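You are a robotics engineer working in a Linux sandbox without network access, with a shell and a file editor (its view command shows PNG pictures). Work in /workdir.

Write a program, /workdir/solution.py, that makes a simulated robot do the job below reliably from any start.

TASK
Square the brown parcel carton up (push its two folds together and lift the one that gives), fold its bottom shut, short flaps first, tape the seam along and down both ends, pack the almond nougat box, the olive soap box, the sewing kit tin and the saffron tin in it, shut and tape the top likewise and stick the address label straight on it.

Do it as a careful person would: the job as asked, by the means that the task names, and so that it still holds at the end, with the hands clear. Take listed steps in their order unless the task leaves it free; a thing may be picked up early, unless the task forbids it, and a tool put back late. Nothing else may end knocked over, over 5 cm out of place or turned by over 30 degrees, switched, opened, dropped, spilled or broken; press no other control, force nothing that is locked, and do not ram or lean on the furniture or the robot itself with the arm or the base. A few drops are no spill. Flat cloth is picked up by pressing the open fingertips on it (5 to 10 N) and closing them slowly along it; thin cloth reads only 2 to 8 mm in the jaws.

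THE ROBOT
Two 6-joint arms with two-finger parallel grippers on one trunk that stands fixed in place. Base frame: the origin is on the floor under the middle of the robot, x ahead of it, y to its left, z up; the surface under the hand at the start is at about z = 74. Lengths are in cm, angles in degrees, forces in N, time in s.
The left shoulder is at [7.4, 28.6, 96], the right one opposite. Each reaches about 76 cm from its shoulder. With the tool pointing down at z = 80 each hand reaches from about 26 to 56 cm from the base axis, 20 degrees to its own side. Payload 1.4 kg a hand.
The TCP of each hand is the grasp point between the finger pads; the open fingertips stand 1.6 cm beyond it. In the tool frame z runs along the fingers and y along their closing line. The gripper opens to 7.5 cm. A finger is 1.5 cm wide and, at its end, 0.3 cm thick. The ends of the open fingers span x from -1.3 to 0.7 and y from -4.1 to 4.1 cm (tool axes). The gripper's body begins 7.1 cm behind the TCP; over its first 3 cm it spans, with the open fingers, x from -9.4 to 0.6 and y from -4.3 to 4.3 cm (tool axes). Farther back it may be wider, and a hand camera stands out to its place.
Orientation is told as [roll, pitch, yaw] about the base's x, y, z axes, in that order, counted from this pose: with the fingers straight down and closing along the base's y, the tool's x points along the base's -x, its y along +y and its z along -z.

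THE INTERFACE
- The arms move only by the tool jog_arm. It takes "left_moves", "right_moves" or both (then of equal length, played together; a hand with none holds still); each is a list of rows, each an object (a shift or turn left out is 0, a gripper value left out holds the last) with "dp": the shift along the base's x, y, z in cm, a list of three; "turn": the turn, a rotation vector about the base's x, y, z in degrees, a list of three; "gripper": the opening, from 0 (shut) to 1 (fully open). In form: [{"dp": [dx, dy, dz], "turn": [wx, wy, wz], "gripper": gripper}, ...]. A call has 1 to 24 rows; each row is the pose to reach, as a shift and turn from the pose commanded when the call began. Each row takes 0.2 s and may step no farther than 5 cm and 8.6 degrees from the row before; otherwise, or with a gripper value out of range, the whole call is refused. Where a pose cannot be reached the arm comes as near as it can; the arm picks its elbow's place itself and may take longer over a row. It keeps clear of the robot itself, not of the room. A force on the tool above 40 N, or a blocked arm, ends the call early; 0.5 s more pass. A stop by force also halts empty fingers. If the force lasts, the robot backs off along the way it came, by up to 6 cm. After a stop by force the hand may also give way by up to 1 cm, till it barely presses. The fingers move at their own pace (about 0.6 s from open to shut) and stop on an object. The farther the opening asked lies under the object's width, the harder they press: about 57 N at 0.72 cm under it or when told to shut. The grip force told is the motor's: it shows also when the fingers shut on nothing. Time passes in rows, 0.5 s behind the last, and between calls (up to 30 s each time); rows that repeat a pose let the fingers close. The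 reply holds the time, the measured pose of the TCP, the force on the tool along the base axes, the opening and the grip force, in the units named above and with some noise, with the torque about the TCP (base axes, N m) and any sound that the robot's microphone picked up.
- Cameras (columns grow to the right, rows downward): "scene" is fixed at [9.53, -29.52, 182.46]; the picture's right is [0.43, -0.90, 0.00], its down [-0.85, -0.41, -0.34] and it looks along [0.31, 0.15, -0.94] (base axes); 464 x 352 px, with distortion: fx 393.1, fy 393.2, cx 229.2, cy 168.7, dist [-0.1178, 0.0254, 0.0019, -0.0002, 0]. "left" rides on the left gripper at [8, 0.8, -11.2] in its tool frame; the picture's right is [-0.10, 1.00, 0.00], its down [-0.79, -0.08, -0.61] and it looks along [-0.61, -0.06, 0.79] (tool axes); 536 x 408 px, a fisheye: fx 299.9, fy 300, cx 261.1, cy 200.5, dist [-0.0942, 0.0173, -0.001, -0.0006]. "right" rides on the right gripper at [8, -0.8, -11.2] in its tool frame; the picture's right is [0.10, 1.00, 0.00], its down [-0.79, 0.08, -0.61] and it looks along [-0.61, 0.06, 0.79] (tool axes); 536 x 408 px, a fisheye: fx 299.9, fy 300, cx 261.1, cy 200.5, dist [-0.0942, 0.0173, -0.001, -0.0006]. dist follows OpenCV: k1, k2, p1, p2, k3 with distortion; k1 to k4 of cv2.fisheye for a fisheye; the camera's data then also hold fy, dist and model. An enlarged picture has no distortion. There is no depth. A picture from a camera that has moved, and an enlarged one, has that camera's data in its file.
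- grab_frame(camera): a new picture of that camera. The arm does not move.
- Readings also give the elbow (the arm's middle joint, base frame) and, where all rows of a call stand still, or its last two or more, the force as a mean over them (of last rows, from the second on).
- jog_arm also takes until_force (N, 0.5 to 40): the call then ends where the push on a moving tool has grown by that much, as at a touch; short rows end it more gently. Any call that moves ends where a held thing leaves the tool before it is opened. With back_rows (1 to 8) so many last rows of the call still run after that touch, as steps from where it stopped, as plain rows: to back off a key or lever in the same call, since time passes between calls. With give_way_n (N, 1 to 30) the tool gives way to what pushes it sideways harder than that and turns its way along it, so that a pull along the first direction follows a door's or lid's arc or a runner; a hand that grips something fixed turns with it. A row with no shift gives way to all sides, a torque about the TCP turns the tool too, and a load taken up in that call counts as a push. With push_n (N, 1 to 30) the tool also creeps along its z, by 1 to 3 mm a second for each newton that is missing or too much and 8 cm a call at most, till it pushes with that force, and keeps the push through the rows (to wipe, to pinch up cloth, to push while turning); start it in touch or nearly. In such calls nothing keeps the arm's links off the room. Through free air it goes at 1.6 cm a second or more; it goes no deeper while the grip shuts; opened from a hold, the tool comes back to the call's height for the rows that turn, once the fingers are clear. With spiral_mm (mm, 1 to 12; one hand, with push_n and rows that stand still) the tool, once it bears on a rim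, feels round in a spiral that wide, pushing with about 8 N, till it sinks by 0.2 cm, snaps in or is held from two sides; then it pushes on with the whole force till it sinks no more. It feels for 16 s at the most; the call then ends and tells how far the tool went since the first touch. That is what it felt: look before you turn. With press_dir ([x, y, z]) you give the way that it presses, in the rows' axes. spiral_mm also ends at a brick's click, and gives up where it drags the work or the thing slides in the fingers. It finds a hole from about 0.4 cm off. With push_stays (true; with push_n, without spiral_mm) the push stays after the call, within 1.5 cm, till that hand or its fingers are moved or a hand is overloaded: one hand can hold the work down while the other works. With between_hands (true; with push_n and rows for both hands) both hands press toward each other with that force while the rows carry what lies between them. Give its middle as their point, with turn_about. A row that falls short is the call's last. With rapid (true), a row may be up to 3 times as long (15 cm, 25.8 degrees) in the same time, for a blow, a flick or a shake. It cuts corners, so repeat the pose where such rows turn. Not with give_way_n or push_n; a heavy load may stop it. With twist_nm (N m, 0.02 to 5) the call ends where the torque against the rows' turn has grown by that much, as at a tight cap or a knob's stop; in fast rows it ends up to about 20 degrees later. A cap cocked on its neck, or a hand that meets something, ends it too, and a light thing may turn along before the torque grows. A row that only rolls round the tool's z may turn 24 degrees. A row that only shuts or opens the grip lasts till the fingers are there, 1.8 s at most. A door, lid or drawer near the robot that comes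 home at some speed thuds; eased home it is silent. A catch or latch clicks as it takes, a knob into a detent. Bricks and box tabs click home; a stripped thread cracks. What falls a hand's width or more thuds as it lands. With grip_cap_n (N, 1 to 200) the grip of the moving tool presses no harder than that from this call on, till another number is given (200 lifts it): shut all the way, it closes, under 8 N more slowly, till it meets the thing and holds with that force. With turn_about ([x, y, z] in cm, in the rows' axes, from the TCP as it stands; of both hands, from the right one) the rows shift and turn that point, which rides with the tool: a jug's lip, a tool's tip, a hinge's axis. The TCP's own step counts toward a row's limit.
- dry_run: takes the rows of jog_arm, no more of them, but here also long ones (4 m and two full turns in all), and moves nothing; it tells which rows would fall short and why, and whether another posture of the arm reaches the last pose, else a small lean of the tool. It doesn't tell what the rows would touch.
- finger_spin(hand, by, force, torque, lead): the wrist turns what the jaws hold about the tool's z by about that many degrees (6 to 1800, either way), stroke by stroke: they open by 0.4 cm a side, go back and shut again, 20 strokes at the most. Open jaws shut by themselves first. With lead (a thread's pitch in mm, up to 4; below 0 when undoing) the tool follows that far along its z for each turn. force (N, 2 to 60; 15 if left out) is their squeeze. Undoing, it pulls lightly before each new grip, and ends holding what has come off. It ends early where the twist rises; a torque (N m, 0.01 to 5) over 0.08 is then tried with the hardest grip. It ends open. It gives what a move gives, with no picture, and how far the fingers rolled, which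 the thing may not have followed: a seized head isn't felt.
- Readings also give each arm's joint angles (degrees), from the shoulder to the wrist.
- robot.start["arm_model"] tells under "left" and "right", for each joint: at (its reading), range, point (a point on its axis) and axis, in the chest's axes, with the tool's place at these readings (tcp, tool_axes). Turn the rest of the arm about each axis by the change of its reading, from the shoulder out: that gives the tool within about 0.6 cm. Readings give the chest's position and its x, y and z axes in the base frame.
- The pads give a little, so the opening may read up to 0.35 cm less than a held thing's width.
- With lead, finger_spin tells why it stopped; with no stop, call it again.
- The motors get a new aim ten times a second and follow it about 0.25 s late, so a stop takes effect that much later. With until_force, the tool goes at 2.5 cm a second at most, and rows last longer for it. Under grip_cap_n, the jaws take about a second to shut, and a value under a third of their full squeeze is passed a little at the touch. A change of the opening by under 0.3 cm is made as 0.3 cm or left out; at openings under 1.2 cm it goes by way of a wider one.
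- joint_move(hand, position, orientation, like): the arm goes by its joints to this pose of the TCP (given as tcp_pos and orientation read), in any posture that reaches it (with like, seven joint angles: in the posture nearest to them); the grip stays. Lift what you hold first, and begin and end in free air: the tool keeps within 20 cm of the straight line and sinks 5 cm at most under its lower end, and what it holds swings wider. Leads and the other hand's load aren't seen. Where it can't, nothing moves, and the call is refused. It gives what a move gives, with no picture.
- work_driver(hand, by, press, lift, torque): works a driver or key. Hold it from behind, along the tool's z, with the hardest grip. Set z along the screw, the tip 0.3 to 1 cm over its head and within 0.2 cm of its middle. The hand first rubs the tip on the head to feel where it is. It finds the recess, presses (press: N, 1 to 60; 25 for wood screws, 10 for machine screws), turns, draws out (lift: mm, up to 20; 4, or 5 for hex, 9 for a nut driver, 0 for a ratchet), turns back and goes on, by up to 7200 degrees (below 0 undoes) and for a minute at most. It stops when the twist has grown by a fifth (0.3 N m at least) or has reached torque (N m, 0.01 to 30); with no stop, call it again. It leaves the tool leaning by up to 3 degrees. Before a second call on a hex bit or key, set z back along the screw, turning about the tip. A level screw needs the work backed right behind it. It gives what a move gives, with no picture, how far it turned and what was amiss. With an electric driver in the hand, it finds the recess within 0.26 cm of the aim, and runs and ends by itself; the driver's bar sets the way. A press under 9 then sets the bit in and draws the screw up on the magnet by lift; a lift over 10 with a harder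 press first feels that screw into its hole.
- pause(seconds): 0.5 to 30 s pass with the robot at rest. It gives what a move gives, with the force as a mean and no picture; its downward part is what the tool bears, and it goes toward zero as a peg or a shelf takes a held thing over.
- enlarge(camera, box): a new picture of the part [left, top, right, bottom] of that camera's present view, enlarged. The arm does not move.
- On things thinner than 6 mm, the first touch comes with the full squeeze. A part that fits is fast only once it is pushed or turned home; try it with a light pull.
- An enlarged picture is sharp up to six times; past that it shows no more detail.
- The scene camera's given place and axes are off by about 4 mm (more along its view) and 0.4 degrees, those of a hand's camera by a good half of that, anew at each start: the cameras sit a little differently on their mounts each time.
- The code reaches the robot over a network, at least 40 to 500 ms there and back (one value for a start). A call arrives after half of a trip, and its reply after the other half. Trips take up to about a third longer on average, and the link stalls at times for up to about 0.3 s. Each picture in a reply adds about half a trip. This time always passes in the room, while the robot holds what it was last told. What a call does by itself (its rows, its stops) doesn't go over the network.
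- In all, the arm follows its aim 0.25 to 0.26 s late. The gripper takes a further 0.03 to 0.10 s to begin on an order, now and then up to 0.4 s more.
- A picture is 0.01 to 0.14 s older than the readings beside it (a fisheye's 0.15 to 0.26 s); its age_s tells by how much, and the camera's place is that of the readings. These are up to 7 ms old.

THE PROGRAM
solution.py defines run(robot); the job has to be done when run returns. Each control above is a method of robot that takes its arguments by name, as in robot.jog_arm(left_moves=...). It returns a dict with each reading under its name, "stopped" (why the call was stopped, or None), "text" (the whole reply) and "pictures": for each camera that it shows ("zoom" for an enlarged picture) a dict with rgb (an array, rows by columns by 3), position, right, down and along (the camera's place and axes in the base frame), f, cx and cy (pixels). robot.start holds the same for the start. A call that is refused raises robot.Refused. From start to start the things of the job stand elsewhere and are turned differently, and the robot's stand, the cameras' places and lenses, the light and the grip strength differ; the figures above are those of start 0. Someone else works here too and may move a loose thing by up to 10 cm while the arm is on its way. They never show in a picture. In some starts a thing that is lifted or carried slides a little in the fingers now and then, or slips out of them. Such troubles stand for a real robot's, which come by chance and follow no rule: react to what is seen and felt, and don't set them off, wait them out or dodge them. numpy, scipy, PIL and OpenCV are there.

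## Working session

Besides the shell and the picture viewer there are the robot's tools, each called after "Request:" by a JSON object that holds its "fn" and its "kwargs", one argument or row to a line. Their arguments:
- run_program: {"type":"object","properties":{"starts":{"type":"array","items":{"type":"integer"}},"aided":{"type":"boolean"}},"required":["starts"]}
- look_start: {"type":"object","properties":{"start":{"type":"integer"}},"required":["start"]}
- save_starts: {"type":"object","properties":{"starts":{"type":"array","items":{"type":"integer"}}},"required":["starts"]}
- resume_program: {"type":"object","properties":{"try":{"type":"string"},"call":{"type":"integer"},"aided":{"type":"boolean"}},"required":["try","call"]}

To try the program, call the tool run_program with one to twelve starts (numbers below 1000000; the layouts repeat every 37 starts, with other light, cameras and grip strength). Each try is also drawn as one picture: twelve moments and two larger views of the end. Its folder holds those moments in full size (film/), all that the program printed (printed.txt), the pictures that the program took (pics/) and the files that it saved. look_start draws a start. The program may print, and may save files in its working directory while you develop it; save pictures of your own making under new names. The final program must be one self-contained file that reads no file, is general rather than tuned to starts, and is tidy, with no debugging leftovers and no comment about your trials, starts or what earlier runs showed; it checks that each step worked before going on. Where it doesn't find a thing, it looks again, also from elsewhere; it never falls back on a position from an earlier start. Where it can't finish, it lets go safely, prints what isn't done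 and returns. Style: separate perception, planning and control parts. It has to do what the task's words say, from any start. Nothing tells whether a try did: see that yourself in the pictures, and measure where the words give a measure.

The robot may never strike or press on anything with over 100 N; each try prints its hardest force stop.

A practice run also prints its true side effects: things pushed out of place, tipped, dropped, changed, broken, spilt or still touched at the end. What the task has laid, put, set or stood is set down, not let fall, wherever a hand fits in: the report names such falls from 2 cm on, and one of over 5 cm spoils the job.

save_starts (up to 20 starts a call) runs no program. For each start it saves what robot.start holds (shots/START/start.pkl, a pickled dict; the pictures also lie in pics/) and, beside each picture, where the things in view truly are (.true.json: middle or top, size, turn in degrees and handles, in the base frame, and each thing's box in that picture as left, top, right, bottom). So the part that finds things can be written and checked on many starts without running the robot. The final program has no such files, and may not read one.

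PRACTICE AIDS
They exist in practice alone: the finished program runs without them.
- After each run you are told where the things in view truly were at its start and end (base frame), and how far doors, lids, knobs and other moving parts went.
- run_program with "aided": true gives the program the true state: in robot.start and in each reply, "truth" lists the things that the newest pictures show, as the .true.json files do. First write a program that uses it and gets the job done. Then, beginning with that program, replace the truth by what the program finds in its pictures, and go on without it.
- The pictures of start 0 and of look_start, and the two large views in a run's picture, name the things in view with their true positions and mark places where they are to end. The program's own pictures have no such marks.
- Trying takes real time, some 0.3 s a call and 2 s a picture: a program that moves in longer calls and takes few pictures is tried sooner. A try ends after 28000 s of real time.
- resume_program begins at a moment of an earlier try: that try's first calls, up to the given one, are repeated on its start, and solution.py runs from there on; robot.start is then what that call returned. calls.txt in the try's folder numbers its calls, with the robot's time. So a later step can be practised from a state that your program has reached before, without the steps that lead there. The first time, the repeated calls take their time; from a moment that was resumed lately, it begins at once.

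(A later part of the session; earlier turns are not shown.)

```bash
cd /workdir; cat prog/g_job.py
```

```text
# ======================================================================================
# The job, step by step
# ======================================================================================

# --------------------------------------------------------------------------------------
# Squaring up
# --------------------------------------------------------------------------------------

def pop(arms, eyes, place):
    """Push the folds together, lift the right one and push on till the carton gives. Returns its left fold."""
    room = arms.room
    for attempt in range(3):
        flat = room.poses["flat"]
        offset = plan_fold_hold(room, flat)
        arms.travel(beside_folds(flat, offset, 7), grip=dict.fromkeys(HANDS, 0))
        if np.less(apart(flat, eyes.flat()), (0.7, 3)).all():
            break
    yaw, left, place = yaw_of(flat[:3, 0]), apply(flat, (offset, FLAT / 2, 0)), place + offset * EX

    def held(share, force, lift, leans):
        turned, at = yaw * (1 - share), left + share * (place - left)
        return squeezing(at, at + FLAT * unit(FLAT * heading(turned - 90) + lift * EZ), force, turned, leans, (2, 2 * (lift == 0)))

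    arms.move(together([beside_folds(flat, offset, -0.7)]), step=1.5)
    way = [held(0, 0, 0, (0, 0)), held(0, 9, 0, (0, 0)), held(0, 9, 3, (0, 8)), held(0, 9, 7, (0, 14))]
    arms.move(together(way + [held(share, 9, 7, (29 * share ** 2, 14)) for share in (0.25, 0.5, 0.75, 1)]), step=1.5)
    widest = arms.span() + 0.06 * 9
    for force, lean in ((14, 6), (18, -4), (21, -12), (24, -15), (27, -18), (30, -18), (33, -18)):
        stop = arms.move(together([held(1, force, 7.5, (29, lean))]), step=1.5, turn=4.0)
        width = arms.span() + 0.06 * force
        if stop or arms.span() < 36:
            break
        if width < widest - 0.6:
            return place
        widest = max(widest, width)
    return None


def press_over(arms, left, first, seconds):
    """Press the tube's corner well past square and hold it there, since the creases spring back."""
    arms.move({"right": [unfolding(left, angle, 0)["right"] for angle in range(first, 151, 5)]}, step=2)
    arms.wait(seconds)
    back = [unfolding(left, angle, 0)["right"] for angle in range(140, 79, -10)]
    arms.move({"right": back + [shifted(back[-1], (0, -8, 6))]}, step=2)


def square_up(arms, eyes):
    room = arms.room
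    start, end = squaring_places(room)
    left = pop(arms, eyes, start)
    if left is None:
        raise Failure("the flat carton does not give")
    room.take("flat")
    forces = [(28, 18), (33, 10), (40, 6), (50, 4)] + [(angle, 3 if angle < 90 else 1.5) for angle in range(55, 101, 5)]
    arms.move(together([unfolding(left + np.clip((angle - 50) / 45, 0, 1) * (end - start), angle, force)
                        for angle, force in forces]), step=2)
    left = left + end - start
    off = shifted(arms.aim["left"], (0, 4, 2))
    arms.move({"left": [off, shifted(off, (-2, 5, 8)), pose((34, end[1] + 24, 97), down(0, 0, -20))]}, hold=0)
    press_over(arms, left, 105, 25)
    room.carton = Carton((end[0], end[1] - LONG / 2, 0, 0))
    for attempt in range(3):
        corner = eyes.carton()
        if corner > 90 or attempt == 2:
            break
        left = vec(*room.carton.place[:2], TABLE) + (LONG + SHORT * cosd(corner)) / 2 * EY
        arms.travel({"right": shifted(unfolding(left, corner, 0)["right"], (0, -5, 3))})
        press_over(arms, left, int(corner), 45)
    if not 80 < corner < 105:
        raise Failure("the carton does not stay square")


# --------------------------------------------------------------------------------------
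# Moving the carton
# --------------------------------------------------------------------------------------

def carry(arms, place):
    """Pinch the far flap, raise the carton by it if it lies, and stand it at this place."""
    room, lying = arms.room, arms.room.carton.place[3] < 45
    cartons = glide(room.carton, place, 10 if lying else 5)
    before, *way, after = plan_carry(room, cartons)
    lifted = [arms.bearing("right", shifted(T, 0.8 * EZ), [(1.2 * EZ, carton.T[:3, 3])]) for T, carton in zip(way, cartons)]
    arms.travel({"right": before}, grip={"right": 6.0})
    arms.move({"right": way[:1]}, step=1.5)
    if lying:
        arms.grip("right", 0, 4, hold=6)
        if not arms.holds("right", CARD):
            arms.grip("right", 6.0)
            arms.move({"right": [before]})
            return
        arms.move({"right": lifted[1:4]}, step=1.2, turn=4.0)
    arms.grip("right", 0, 35, hold=5)
    arms.move({"right": lifted[3 * lying:]}, step=2.0, turn=4.0)
    arms.move({"right": [shifted(way[-1], -0.3 * EZ)]}, step=0.6)
    room.carton = cartons[-1]
    arms.grip("right", 3.5)
    arms.move({"right": [after]})


def stand_at(arms, eyes, place):
    for attempt in range(4):
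        astray = arms.room.carton.place - place
        if np.hypot(*astray[:2]) < 1.2 + 0.5 * attempt and abs(astray[2]) < 2.5 + attempt and astray[3] == 0:
            return
        carry(arms, place - (attempt > 0) * 0.5 * np.clip(astray, -3, 3) * (1, 1, 1, 0))
        eyes.carton()
    if arms.room.carton.place[3] < 45:
        raise Failure("the carton does not stand up")


def lay_down(arms, eyes):
    """Lift the carton between two fingertips, off its middle, so that it swings over; set it down on its side."""
    room, first = arms.room, arms.room.carton
    last = Carton(first.place * (1, 1, 0.5, 0) + (4, 0, 0, 0), 0, 90)
    last = last.moved(free_place(room, last, 2.5))
    start, end = apply(first.T, (-5.5, 0, 0.5)), apply(last.T, (5.5, 0, -0.5))
    aloft = vec(*end[:2], TABLE + 21)
    hold = plan_end_holds(room, [(start, first), (aloft, last), (end, last)])
    arms.travel(hold(start, first.yaw, 0, 3), grip=dict.fromkeys(HANDS, 0))
    arms.move(together([hold(start, first.yaw, 0), hold(start, first.yaw, 15)]), step=1.2, turn=3, grip_cap_n=200)
    arms.move(together([hold(aloft + 0.7 * (start - aloft) * (1, 1, 0), first.yaw, 15), hold(aloft, last.yaw, 15)]), step=1.2, hold=3)
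    arms.move(together([hold(end + 3 * EZ, last.yaw, 15), hold(end, last.yaw, 15)]), step=1.0)
    arms.move(together([hold(end, last.yaw, 0), hold(end, last.yaw, 0, 3)]), step=1.2, turn=3)
    room.carton = last
    eyes.carton()


def turn_parcel(arms, eyes):
    """Slide the parcel round between two fingertips till its seam runs across."""
    room = arms.room
    for attempt in range(2):
        if abs(room.carton.yaw) < 12:
            return
        place = free_place(room, room.carton.moved(room.carton.place * (1, 1, 0, 1)), 4)
        stations = [(apply(carton.T, (0, 0, 1.5)), carton) for carton in glide(room.carton, place + (0, 0, 7, 0), 5)]
        hold, way = plan_end_holds(room, stations[::2]), [(middle, carton.yaw) for middle, carton in stations]
        arms.travel(hold(*way[0], 0, 3), grip=dict.fromkeys(HANDS, 0))
        arms.move(together([hold(*way[0], 0)] + [hold(*station, 9) for station in way]), step=1.2, turn=3, grip_cap_n=200)
        arms.move(together([hold(*way[-1], 0), hold(*way[-1], 0, 3)]), step=1.2, turn=3)
        room.carton = room.carton.moved(place)
        eyes.carton()


# --------------------------------------------------------------------------------------
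# Folding
# --------------------------------------------------------------------------------------

SHORT_FLAPS, LONG_FLAPS = dict(left="left", right="right"), dict(left="near", right="far")
OUTSIDE, TWISTED, SPRING_BACK = -27, 50, 0.6


class Folding:
    """Bends two opposite flaps in, one with each hand."""

    def __init__(self, arms, sides, last):
        self.arms, self.sides, self.carton = arms, sides, arms.room.carton
        self.rests = {hand: self.carton.upper[side] or -5 for hand, side in sides.items()}
        first = OUTSIDE + max(0, min(self.rests.values()))
        self.styles = plan_creasing(arms.room, sides, first, last)
        arms.travel({hand: self.bending(hand, first) for hand in HANDS}, grip=dict.fromkeys(HANDS, 0))

    def bending(self, hand, angle):
        side = self.sides[hand]
        return creasing(self.carton, hand, side, self.styles[hand], angle, crease_force(side, angle, self.rests[hand]))

    def backed(self, hand, angle):
        """Commands with which one hand bends its flap and the other takes that push up, low on its own."""
        backer = other(hand)
        push = crease_force(self.sides[hand], angle, self.rests[hand]) * cosd(angle)
        stands = self.rests[backer] + 1.5 * push
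        return {hand: self.bending(hand, angle),
                backer: creasing(self.carton, backer, self.sides[backer], self.styles[backer], stands, push / cosd(stands), True)}

    def break_creases(self):
        for hand in HANDS[::-1]:
            self.arms.move(together([self.backed(hand, angle) for angle in (-18, -5, 4, 12, 20, 30, 40, 50, 60)]), step=1.2, turn=4.0)
            self.rests[hand] = 30
            self.arms.move(together([self.backed(hand, angle) for angle in (45, 30, 20)]), step=1.5, turn=4.0, hold=0)

    def bend(self, first, last, hands=HANDS):
        self.arms.move({hand: [self.bending(hand, angle) for angle in range(first, last + 1, 10)] for hand in hands}, step=1.2, turn=4.0)
        self.carton.upper.update({self.sides[hand]: last for hand in hands})

    def let_go(self, rest, hands=HANDS):
        self.rests.update(dict.fromkeys(hands, rest))
        ways = {hand: [self.bending(hand, angle) for angle in range(self.carton.upper[self.sides[hand]] - 10, rest - 26, -10)]
                for hand in hands}
        self.arms.move({hand: way + [shifted(way[-1], 3 * EZ)] for hand, way in ways.items()}, step=2.5)
        self.carton.upper.update({self.sides[hand]: rest for hand in hands})


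def fold_long_flaps(arms, eyes):
    folding = Folding(arms, LONG_FLAPS, 100)
    if folding.rests["left"] < 0:
        folding.break_creases()
    folding.bend(20, 100)
    arms.wait(8)
    folding.let_go(53)
    eyes.carton()


def fold_bottom(arms, eyes):
    stand_at(arms, eyes, work_spot(arms.room, 0))
    folding = Folding(arms, SHORT_FLAPS, 140)
    folding.break_creases()
    folding.bend(20, 140)
    arms.wait(8)
    folding.let_go(95)
    eyes.carton()
    fold_long_flaps(arms, eyes)


def twist_in(arms, side):
    """Pinch a long flap and turn it in till its crease has given. Unlike a push, that leaves the carton where it is."""
    carton = arms.room.carton
    grip = plan_twisting(arms.room, side, TWISTED, arms.body("left").at(arms.at("left")))
    arms.travel({"right": twisting(carton, side, grip, 0, off=6)}, grip={"right": 4.0})
    arms.move({"right": [twisting(carton, side, grip, 0)]}, step=1.5)
    arms.grip("right", 0, 200, hold=4)
    arms.move({"right": [twisting(carton, side, grip, angle, 55) for angle in range(10, TWISTED + 1, 10)]}, step=1.2, turn=4.0, hold=8)
    carton.upper[side] = SPRING_BACK * TWISTED
    arms.move({"right": [twisting(carton, side, grip, carton.upper[side])]}, step=1.2, turn=4.0)
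    arms.grip("right", 2.5)
    arms.move({"right": [twisting(carton, side, grip, carton.upper[side], off=6)]})


def fold_top(arms, eyes):
    """The goods keep the left short flap from being folded over, so a finger holds it under the long ones."""
    room = arms.room
    eyes.carton()
    folding = Folding(arms, SHORT_FLAPS, 140)
    folding.break_creases()
    folding.bend(20, 110)
    folding.bend(120, 140, ["right"])
    arms.wait(10)
    folding.let_go(95, ["right"])
    style = plan_holding(room, TWISTED)
    for side in ("far", "near"):
        arms.move({"left": [holding(room.carton, style, 7)]}, step=1.2, turn=4.0)
        eyes.carton("right")
        twist_in(arms, side)
    free = shifted(holding(room.carton, style), 2 * EZ)
    arms.move({"left": [free, shifted(free, 4 * EZ + 3 * room.carton.outward("left"))]}, step=2)
    room.carton.upper["left"] = 90
    eyes.carton()
    fold_long_flaps(arms, eyes)


# --------------------------------------------------------------------------------------
# Taping
# --------------------------------------------------------------------------------------

def hover(arms, eyes, hand, name, plan, opening):
    """Bring a hand over a thing and look at it from there, till the thing is where it was thought to be."""
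    for attempt in range(4):
        expected, (above, at) = arms.room.poses[name], plan()
        arms.travel({hand: above}, grip={hand: opening})
        distance, angle = apart(expected, eyes.close_look(hand, name))
        if distance < 1.5 and angle < 8:
            correction = arms.room.poses[name] @ inv(expected)
            return correction @ above, correction @ at
    raise Failure(f"the {name} does not stay in sight")


def take_gun(arms, eyes):
    """Take the gun lightly by the end of its handle, let it swing down as the hand tips up, and clamp it."""
    room = arms.room

    def plan():
        return [room.poses["gun"] @ pose((-10.0, HANDLE[1], up), down()) for up in (7, 0)]

    arms.park("right")
    above, at = hover(arms, eyes, "left", "gun", plan, 5.5)
    arms.move({"left": [above, at]}, step=2, hold=2)
    arms.grip("left", 0, 15, hold=5)
    yaw, (x, y, _) = yaw_of(room.take("gun")[:3, 0]), at[:3, 3]
    way = [pressing("left", pose((x + share * (54 - x), y, z), down(yaw, lean)), force * EZ) for share, z, lean, force in
           ((0, 82, 0, 2), (0.1, 91, 10, 2), (0.3, 99, 30, 3), (0.5, 106, 55, 4), (0.8, 111, 90, 4), (1, 116, 118, 4))]
    arms.move({"left": way[:3]}, step=1.5, turn=4)
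    arms.move({"left": way[3:]}, step=1.5, turn=4, hold=3)
    arms.grip("left", 0, 200, hold=3)
    if not arms.holds("left", HANDLE_WIDTH):
        raise Failure("the tape gun is not in the hand")
    arms.held["left"] = placed(inv(UPRIGHT_GRIP), GUN_BODY)
    arms.weight["left"] = GUN_WEIGHT, apply(inv(UPRIGHT_GRIP), GUN_MIDDLE)


def return_gun(arms, home, grip):
    """Let the gun swing part of the way back in the fingers, stand its nose on the table and lay it down."""
    yaw, nose = yaw_of(home[:3, 0]), apply(home, (15.3, 0, -GUN_HEIGHT / 2))
    handle = apply(home, (grip[0, 3], HANDLE[1], 0))

    def hanging(x, z, lean):
        return pressing("left", pose((x, handle[1], z), down(yaw, lean)), GUN_WEIGHT * EZ)

    def lowering(tilt, lean, force, up=0.0):
        return pressing("left", pose(apply(turn_about(nose, home[:3, 1], tilt), handle) + up * EZ, down(yaw, lean)), force * EZ)

    arms.travel({"left": pose((52, handle[1], 114), down(yaw, 105))})
    arms.held["left"] = arms.weight["left"] = None
    arms.grip("left", 0, 15, hold=3)
    arms.move({"left": [hanging(48, 108, 60), hanging(45, 106, 28)]}, step=1.5, turn=4, hold=2)
    arms.grip("left", 0, 200, hold=3)
    arms.move({"left": [lowering(66, 70, 6, 5), lowering(66, 70, 1)]}, step=1.5, turn=4, hold=2)
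    arms.move({"left": [lowering(55, 60, -1), lowering(45, 40, -1)]}, step=1.5, turn=4, grip={"left": 0}, grip_cap_n=18)
    arms.move({"left": [lowering(tilt, lean, 0) for tilt, lean in ((35, 22), (25, 8), (12, 0), (0, 0))]}, step=1.5, turn=4, hold=2)
    arms.grip("left", 5.5)
    arms.move({"left": [shifted(arms.aim["left"], 8 * EZ)]})
    arms.room.put("gun", home)


class Taping:
    """Runs the gun in the left hand along the seam while the right hand holds the carton."""

    def __init__(self, arms, eyes):
        self.arms, self.eyes, self.carton = arms, eyes, arms.room.carton
        self.grip, self.aside = UPRIGHT_GRIP, 0.0

    def roll(self, stations, **options):
        """Go through these stations. Tells whether tape was heard coming off the roll."""
        self.arms.heard = []
        way = [shifted(rolling(self.carton, self.grip, *station), self.aside * self.carton.T[:3, 0]) for station in stations]
        self.arms.move({"left": way}, **{"step": 1.0, "turn": 4.0, "hold": 0, **options})
        return "rip" in self.arms.heard

    def astray(self):
        """How far the roller is beside the seam, by the arm's readings."""
        return apply(inv(self.carton.T) @ self.arms.at("left") @ inv(self.grip), ROLLER)[0]

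    def line_up(self, station):
        for attempt in range(3):
            self.roll([station], step=1.5, hold=1)
            if abs(self.astray()) < 0.3:
                break
            self.aside -= self.astray()

    def sight(self):
        """Show the gun to the cameras over the seam and learn how it truly hangs in the hand."""
        sightings = []
        for station in ((END, 0, ON_TOP, 47, 0, 9), (0, 0, ON_TOP, 0, 0, 9), (-END, 0, ON_TOP, -43, 0, 9)):
            if sightings:
                self.roll([station], step=2.5, hold=2)
            else:
                self.arms.travel({"left": seam_station(self.carton, *station)[0] @ self.grip})
            sightings.append(self.eyes.sight_gun(self.grip))
        self.grip = self.eyes.grip_on_gun(sightings, self.grip)

    def run(self):
        arms, carton = self.arms, self.carton
        self.sight()
        self.roll([(-END, -6, FIRST_WALL, -43, 0, 4)], step=2.5)
        self.line_up(BEFORE_FIRST)
        seam, edge = plan_taping(arms.room, carton.shut(), self.grip)
        arms.travel({"right": seam_hold(carton, *seam, 0, 8.5)}, grip={"right": 7.5})
        arms.move({"right": [seam_hold(carton, *seam, force, off) for force, off in ((0, 5), (8, 3.5), (12, 0))]}, step=1.2)
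        arms.room.carton = carton.shut()
        self.roll(UP_FIRST_WALL)
        self.roll(ONTO_TOP)
        self.aside -= 0.7 * self.astray()
        self.roll(FIRST_HALF)
        arms.move({"right": [seam_hold(carton, *seam, 0, 0), seam_hold(carton, *seam, 0, 3)]}, step=2, hold=0)
        arms.move({"right": [edge_hold(carton, *edge, force, off) for force, off in ((0, 3), (0, 0), (12, 0))]}, step=2, grip={"right": 0})
        for station in SECOND_HALF:
            self.aside -= 0.7 * self.astray()
            self.roll([station])
        self.roll(OFF_TOP)
        self.line_up(BEFORE_LAST)
        self.roll(DOWN_LAST_WALL)
        self.roll(CUT, step=2)
        self.roll([(-8, 0, ON_TOP, -8, 0, 7)], step=3)
        arms.move({"right": [edge_hold(carton, *edge, 0, 4)]})
        arms.park("right")


def tape_seam(arms, eyes):
    take_gun(arms, eyes)
    taping = Taping(arms, eyes)
    taping.run()
    return_gun(arms, arms.room.poses["gun"], taping.grip)
    eyes.carton()


# --------------------------------------------------------------------------------------
# Packing and labelling
# --------------------------------------------------------------------------------------

def turn_over(arms, eyes):
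    lay_down(arms, eyes)
    stand_at(arms, eyes, work_spot(arms.room, 90))


def pack(arms, eyes, name):
    room, (width, length, _) = arms.room, GOODS[name]
    above, at = hover(arms, eyes, "right", name, lambda: plan_fetching(room, name), 7.5)
    arms.move({"right": [above, at]}, step=1.5, hold=2)
    arms.grip("right", 0, 14, hold=5)
    if not arms.holds("right", width):
        raise Failure(f"the {name} is not in the hand")
    arms.held["right"] = placed(inv(at) @ room.take(name), np.array([(0, y, 0, width / 2) for y in (1 - length / 2, 0, length / 2 - 1)]))
    arms.move({"right": [above]}, step=1.5)
    stow = stowing(room.carton, *SLOTS[name])
    arms.travel({"right": stow[0]})
    arms.move({"right": stow[1:]}, step=1.5, hold=2)
    arms.grip("right", width + 1.1)
    arms.held["right"] = None
    arms.move({"right": stow[-2::-1]}, step=2)


def stick_label(arms, eyes):
    room = arms.room
    turn_parcel(arms, eyes)
    arms.travel({"left": viewing(room.poses["label"][:3, 3], 22, 0, 65)}, grip={"left": 4.5})
    label = eyes.close_look("left", "label")
    grip, tilt, (side, *lay) = plan_labelling(room)
    pinch = shifted(label_grip(label, *grip, *tilt), 0.9 * EZ)
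    arms.travel({"left": shifted(pinch, -4 * label[:3, 0])})
    arms.move({"left": [pinch]}, step=1, hold=2)
    arms.grip("left", 0, 200, hold=4)
    arms.move({"left": [shifted(pinch, up * EZ - back * label[:3, 0]) for up, back in ((1.5, 1), (5, 1), (11, 0))]}, step=0.8)
    place = label_place(room.carton, side)
    arms.travel({"left": laying(place, *grip, *lay, 10)})
    place = eyes.aim_label(place)
    R = plan_smoothing(room, place, arms.body("left").at(laying(place, *grip, *lay, 1.2)))
    arms.travel({"right": smoothing(place, R, 9, 0, 0, 6)}, grip={"right": 0})
    arms.move({"left": [laying(place, *grip, *lay, height) for height in (10, 7, 5.5, 4, 2.5, 1.2)]}, step=0.5, hold=2)
    arms.move({"right": [smoothing(place, R, 3.5, 0, *press) for press in ((0, 3), (0, 0), (6, 0))]}, step=1.5)
    arms.grip("left", 0.9)
    arms.move({"left": [shifted(arms.aim["left"], up * EZ - back * place[:3, 0]) for up, back in ((0, 4), (5, 7))]}, step=0.7)
    arms.park("left")
    spots = [(0, 0), (-4.2, 0), (-4.2, 2.6), (0, 2.6), (4.2, 2.6), (4.2, -2.6), (0, -2.6), (-4.2, -2.6)]
    arms.move({"right": [smoothing(place, R, 3.5, 0, 0, 2)] + [
        smoothing(place, R, *spot, *press) for spot in spots for press in ((0, 2), (0, 0), (6, 0), (6, 0), (0, 0), (0, 2))]}, step=1.5)
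    arms.park()


STEPS = [("look the table over", lambda arms, eyes: eyes.survey()), ("square the carton up", square_up),
         ("fold the bottom shut", fold_bottom), ("tape the bottom", tape_seam), ("turn the carton over", turn_over),
         *[(f"pack the {name}", lambda arms, eyes, name=name: pack(arms, eyes, name)) for name in GOODS],
         ("fold the top shut", fold_top), ("tape the top", tape_seam), ("stick the label on", stick_label)]
```

```bash
cd /workdir; cat src/dev.py src/cheat.py; cat mk.sh res.py
```

```text
# ---- development only ----
import pickle
np.set_printoptions(suppress=True, linewidth=200, precision=2)
_Arms = Arms
class Arms(_Arms):
    def __init__(self, robot, room):
        super().__init__(robot, room)
        self.n = globals().get('N0', 0); self.log = []; self.extra = None
        if globals().get('AIM0'): self.aim = {h: np.array(T) for h, T in AIM0.items()}
    def call(self, name, **k):
        r = super().call(name, **k); self.n += 1
        if r.get('heard') and 'rip' not in r['heard']: print('  HEARD', self.n, r['heard'])
        if r.get('stopped'): print('  STOP', self.n, r['stopped'][:110])
        for key in r:
            if 'out of reach' in key: print('  SHORT', self.n, key[:5], r[key][:110])
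        return r
    def play(self, rows, grip=None, **o):
        for h, P in rows.items():
            m = min((reach(h, T), k) for k, T in enumerate(P))
            if m[0] < -1.5: print('  !! reach', self.n, h, round(m[0], 1), np.round(joints_for(h, P[m[1]])[0]))
        s = super().play(rows, grip, **o)
        self.log.append((self.n, dict(self.aim))); pickle.dump(self.log, open('log.pkl', 'wb'))
        return s
    def truth(self):
        return {t["name"].replace("brown parcel carton ", ""): t for t in self.state.get("truth", [])}
    def show(self, tag="", hands=HANDS):
        s = f"[{self.n}] {tag}"
        for h in hands:
            T, A = self.at(h), self.aim[h]
            s += f" | {h[0]} {np.round(T[:3, 3], 1)} e{np.round(T[:3, 3] - A[:3, 3], 1)} r{np.round(rotvec(T[:3, :3] @ A[:3, :3].T), 0)} F{np.round(self.force(h), 0)} o{self.opening(h)}"
        print(s)
    def zoom_at(self, P, r):
        if not hasattr(self, 'scene'): self.scene = self.look('scene')
        s = self.scene; u, v = s.project(np.array(P, float)); k = r * s.f[0] / np.linalg.norm(np.array(P) - s.T[:3, 3])
        return self.enlarge("scene", [max(0, u - k), max(0, v - k * .76), min(464, u + k), min(352, v + k * .76)])
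_route = route
def route(body, A, B, obstacles):
    nodes, lack = _route(body, A, B, obstacles)
    if lack > .8: print('  route lacks', body.hand, round(lack, 1), len(nodes))
    return nodes, lack
def leaflet_blocks(foot, y, yaw=0):
    return [block(pose((foot, y, TABLE), rot(EZ, yaw) @ rot(EY, 32)) @ pose((5, 0, 15.5)), (10, 41, 31.5))]
def room7():
    r = Room()
    r.things.update(wall=[span((-40, 54, 60), (120, 90, 170))], leaflet=leaflet_blocks(72, -3.5), gun=[block(pose((48, 26.3, 76.9)), (30.7, 12.5, 5.8))], feeder=[block(pose((53.1, 42.5, 77.7)), (16, 12, 7.6))],
                    goods=[span((30, -55, 74), (66, -27, 77.6))], rest=[span((30, -100, 74), (70, -55, 82))])
    return r
def flaps(a, tag=''):
    a.look('scene'); T = a.truth()
    print(f"[{a.n}] {tag}", {k.replace(" flap", "").replace("bottom", "b").replace("top", "t"): round(t["now"]) for k, t in T.items() if "now" in t and (abs(t["now"]) > 3 and "back wall" not in k)}, T.get("inside", {}).get("top"), T.get("inside", {}).get("yaw"))
def boxrep(a, tag=''):
    a.look('scene'); T = a.truth(); g = lambda k, f: T.get(k, {}).get(f)
    ax = g('left wall', 'axis') or g('right wall', 'axis') or [0, 0, 0]
    print(f'[{a.n}]', tag, 'L', g('left wall', 'centre'), 'R', g('right wall', 'centre'), 'sq', g('left wall', 'now') or g('right wall', 'now'), 'tilt', round(math.degrees(math.atan2(ax[2], -ax[0]))),
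          '| tips', *[np.round(a.fingertip(h), 1) for h in HANDS], 'F', *[np.round(a.force(h)) for h in HANDS])
def crep(a, tag=''):
    a.look('scene'); T = a.truth(); C = inv(a.room.carton.T); s = ''
    for k, t in T.items():
        if 'now' in t and ('wall' in k and 'back' not in k or 'flap' in k and t['pivot'][2] > a.room.carton.T[2, 3]):
            s += f" {k.split()[0][0]}{k.split()[1][0]} {t['now']:.0f}" + (f"@{np.round(apply(C, t['pivot'])[:2], 1)}" if 'flap' in k else '')
    print(f'[{a.n}]', tag, s, '| tips', *[np.round(apply(C, a.fingertip(h)) - 5.05 * EZ, 1) for h in HANDS], 'F', *[np.round(C[:3, :3] @ a.force(h)) for h in HANDS])
def load_room(a):
    a.room.__dict__.update(ROOM); a.room.things['trunk'] = Room().things['trunk']


# ---- development only: the survey from the truth ----
def park(a):
    a.travel({h: rest_pose(h) for h in HANDS})
GOODS = {"almond nougat box": (5, 12.5, 2.6), "olive soap box": (5.4, 8.5, 3.4), "sewing kit tin": (5.6, 9.2, 2.4), "saffron tin": (4.6, 6.6, 2.4)}
def survey(a, move=True):
    room = a.room
    T = dict(a.truth())
    room.things['low'] = [span((17, -120, 74), (120, 80, 82))]
    room.things['leaflet'] = leaflet_blocks(57, -5)
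    if move: park(a)
    cam = a.look('scene'); T.update(a.truth())
    pickle.dump((a.state['pictures'], T), open('survey.pkl', 'wb'))
    del room.things['low']
    near, left, foot, end = find_bounds(cam)
    room.near, room.left, room.foot = near, left, foot
    g = T['red tape gun']; l = T['address label']
    room.gun = pose(g['centre'], rot(EZ, g['yaw']))
    room.things.update(wall=[span((-40, left + 0.5, 60), (120, 90, 170))], leaflet=leaflet_blocks(foot, end - 20.5) + leaflet_blocks(foot, end - 62),
                       gun=[block(room.gun @ pose((-9, -1.7, 0)), (13, 3, 3)), block(room.gun @ pose((3.7, .9, 0)), (11, 11, 5.8)), block(room.gun @ pose((12, -3.5, 0)), (7, 6, 5.8))],
                       feeder=[block(pose(l['centre'], rot(EZ, l['yaw'] + 90)) @ pose((1.8, 0, -3.8)), (15, 12, 7.6))], rest=[span((25, -100, 74), (70, -56, 82))])
    room.goods = {k: pose(T[k]['centre'], rot(EZ, T[k]['yaw'])) for k in GOODS if k in T}
    for k, P in room.goods.items(): room.things[k] = [block(P, GOODS[k])]
    c = T['inside']; yaw = c['yaw'] + 90
    flat = pose(np.r_[c['top'][:2], 74] + 4.5 * heading(yaw) - 8.5 * heading(yaw + 90), rot(EZ, yaw))
    print('bounds', np.round((near, left, foot, end), 1), 'flat', flat[:2, 3], yaw, 'gun', room.gun[:2, 3])
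    pickle.dump(room.__dict__, open('room.pkl', 'wb'))
    return flat
def wallrep(a, tag=''):
    a.look('scene'); T = a.truth(); w = T.get('left wall') or T.get('right wall') or {}
    print(f'[{a.n}]', tag, w.get('now'), T.get('inside', {}).get('top'), T.get('inside', {}).get('yaw'))
def true_tube(a):
    a.look('scene'); T = a.truth(); c = T['inside']; yaw = c['yaw'] + 90; w = (T.get('left wall') or T.get('right wall'))['now']
    p = np.r_[c['top'][:2], 0] + 4.5 * heading(yaw) - 8.6 * cosd(w) * heading(yaw + 90)
    return (p[0], p[1], yaw, 0), w
def work_spot(room, yaws=(-45, -15, 0)):
    obstacles = Obstacles(room.blocks(("table", "carton", "trunk")))
    ring = np.array([(x, y, z, 0) for x in np.linspace(-9, 9, 5) for y in np.linspace(-12.5, 12.5, 7) for z in (0, 8, 16)], float)
    def rating(x, y):
        gap = min(obstacles.gap(placed(pose((x, y, TABLE), rot(EZ, a)), ring)) for a in yaws)
        return min(gap, 6) - 2 * max(room.near + 13 - x, 0) - abs(x - 38) / 3 - abs(y - 0) / 8
    return max(itertools.product(np.arange(32., 52), np.arange(-14., 16)), key=lambda p: rating(*p))
def true_standing(a):
    a.look('scene'); T = a.truth(); c = T['inside']
    P = [t for k, t in T.items() if k.endswith('flap') and t['pivot'][2] > 88]
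    print('standing', c['top'], c['yaw'], [(k[:5], t['pivot'][:2], round(t['now'])) for k, t in T.items() if k.endswith('flap') and t['pivot'][2] > 88], (T.get('left wall') or T.get('right wall') or {}).get('now'))
def true_box(a, legs=FLAP):
    """Sets the room's carton from the truth and returns (x, y, yaw, 90)."""
    a.look('scene'); T = a.truth(); old = a.room.carton
    P = [(k, vec(*t['centre']), vec(*t['pivot'])) for k, t in T.items() if k.endswith('wall')]
    F = [(k, vec(*t['pivot']), vec(*t['axis'])) for k, t in T.items() if k.endswith('flap') and abs(t['axis'][2]) < .2]
    guess = old.T[:3, 3]; est = []; yaws = []
    for k, p, ax in F:
        short = k.split()[0] in ('left', 'right'); n = unit(np.cross(ax, EZ)); n *= np.sign(n @ (p - guess))
        est.append(p[:2] - n[:2] * (12.17 if short else 8.67)); yaws.append(wrap(yaw_of(n) - 90 * short - old.yaw, 180) + old.yaw)
    x, y = np.mean(est, axis=0); yaw = float(np.mean(yaws))
    a.room.carton = old.moved(carton_pose(x, y, yaw, 90, legs)); print(f'true box {x:.1f} {y:.1f} {yaw:.1f}')
    return (x, y, yaw, 90)
def true_gun(a, look=True):
    if look: a.look('scene')
    t = a.truth()['red tape gun']; c = vec(*t['centre']); m = vec(*t['handles'][0])
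    Y = a.at('left')[:3, 1]; d = c - m
    n = unit(np.cross(d, Y)); X = rot(n, -math.degrees(math.atan2(1.7, 9.4))) @ unit(d)
    return pose(c, np.column_stack([X, np.cross(n, X), n]))
def griprep(a, tag=''):
    g = inv(true_gun(a)) @ a.at('left')
    print(f'[{a.n}]', tag, 'grip', np.round(g[:3, 3], 1), 'rv', np.round(rotvec(g[:3, :3]), 1), 'o', a.opening('left'), a.state['left_gripper_force'])
    return g
def rollrep(a, tag=''):
    a.look('scene'); T = a.truth(); C = inv(a.room.carton.T); s = ''
    try:
        G = C @ true_gun(a, False); r = apply(G, ROLLER)
        s = f's {-r[1]:.1f} n {r[0]:.1f} z {r[2] - TOP:.1f} g {math.degrees(math.asin(G[1, 0])):.0f} side {math.degrees(math.asin(G[0, 0])):.0f}'
    except KeyError: pass
    f = [(k[0], round(t['now']), np.round(apply(C, t['pivot'])[:2], 1).tolist()) for k, t in T.items() if k[:4] in ('fron', 'back') and 'flap' in k and t['pivot'][2] > a.room.carton.T[2, 3]]
    if f == getattr(a, 'f0', None): f = ''
    else: a.f0 = f
    print(f'[{a.n}]', tag, s, f, *a.heard); a.heard = []
def hold_gun(a, g):
    a.held['left'] = placed(inv(g), GUN_BODY); a.weight['left'] = (GUN_WEIGHT, apply(inv(g), (2, 0, 0))); a.room.things.pop('gun', None)
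def goodsrep(a, tag=''):
    a.look('scene'); T = a.truth(); C = inv(a.room.carton.T)
    print(f'[{a.n}]', tag, [(k.split()[1], np.round(apply(C, T[k]['centre']), 1).tolist(), T[k].get('tilt')) for k in GOODS if k in T and k not in a.room.things])
VIEWS = []
def record(a, tag, cams, **ctx):
    VIEWS.append(dict(tag=tag, n=a.n, cams=cams, truth=a.truth(), at={h: a.at(h) for h in HANDS}, opening={h: a.opening(h) for h in HANDS}, **ctx))
    pickle.dump(VIEWS, open('views.pkl', 'wb'))
def sight_gun(a, guess):
    a.look('scene')
    try: return true_gun(a, False)
    except KeyError: print('gun unseen'); return guess
#!/bin/bash
# experiment build: library + dev + extra files + stdin
cd /workdir; cat src/geom.py src/camera.py src/see.py src/plan.py src/control.py src/dev.py src/cheat.py src/strokes.py src/sq.py src/skills.py src/tape.py src/pack.py src/label.py "$@" - > solution.py
python3 -m py_compile solution.py
import sys,glob,pickle
# res.py run call [roomrun] -> prints code that restores the commanded poses and the room
run=sorted(glob.glob(f'/workdir/runs/{sys.argv[1]}*'))[-1]; n=int(sys.argv[2])
L=[e for e in pickle.load(open(run+'/log.pkl','rb')) if e[0]<=n]
print(f"N0={n}\nAIM0=",{h:T.round(6).tolist() for h,T in L[-1][1].items()} if L else None)
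s=run.split('_')[-1]; rs=sorted(glob.glob(f'/workdir/runs/*_{s}/room.pkl'))
if rs: print('ROOM=pickle.loads(',pickle.dumps(pickle.load(open(rs[-1],'rb'))),')')
```

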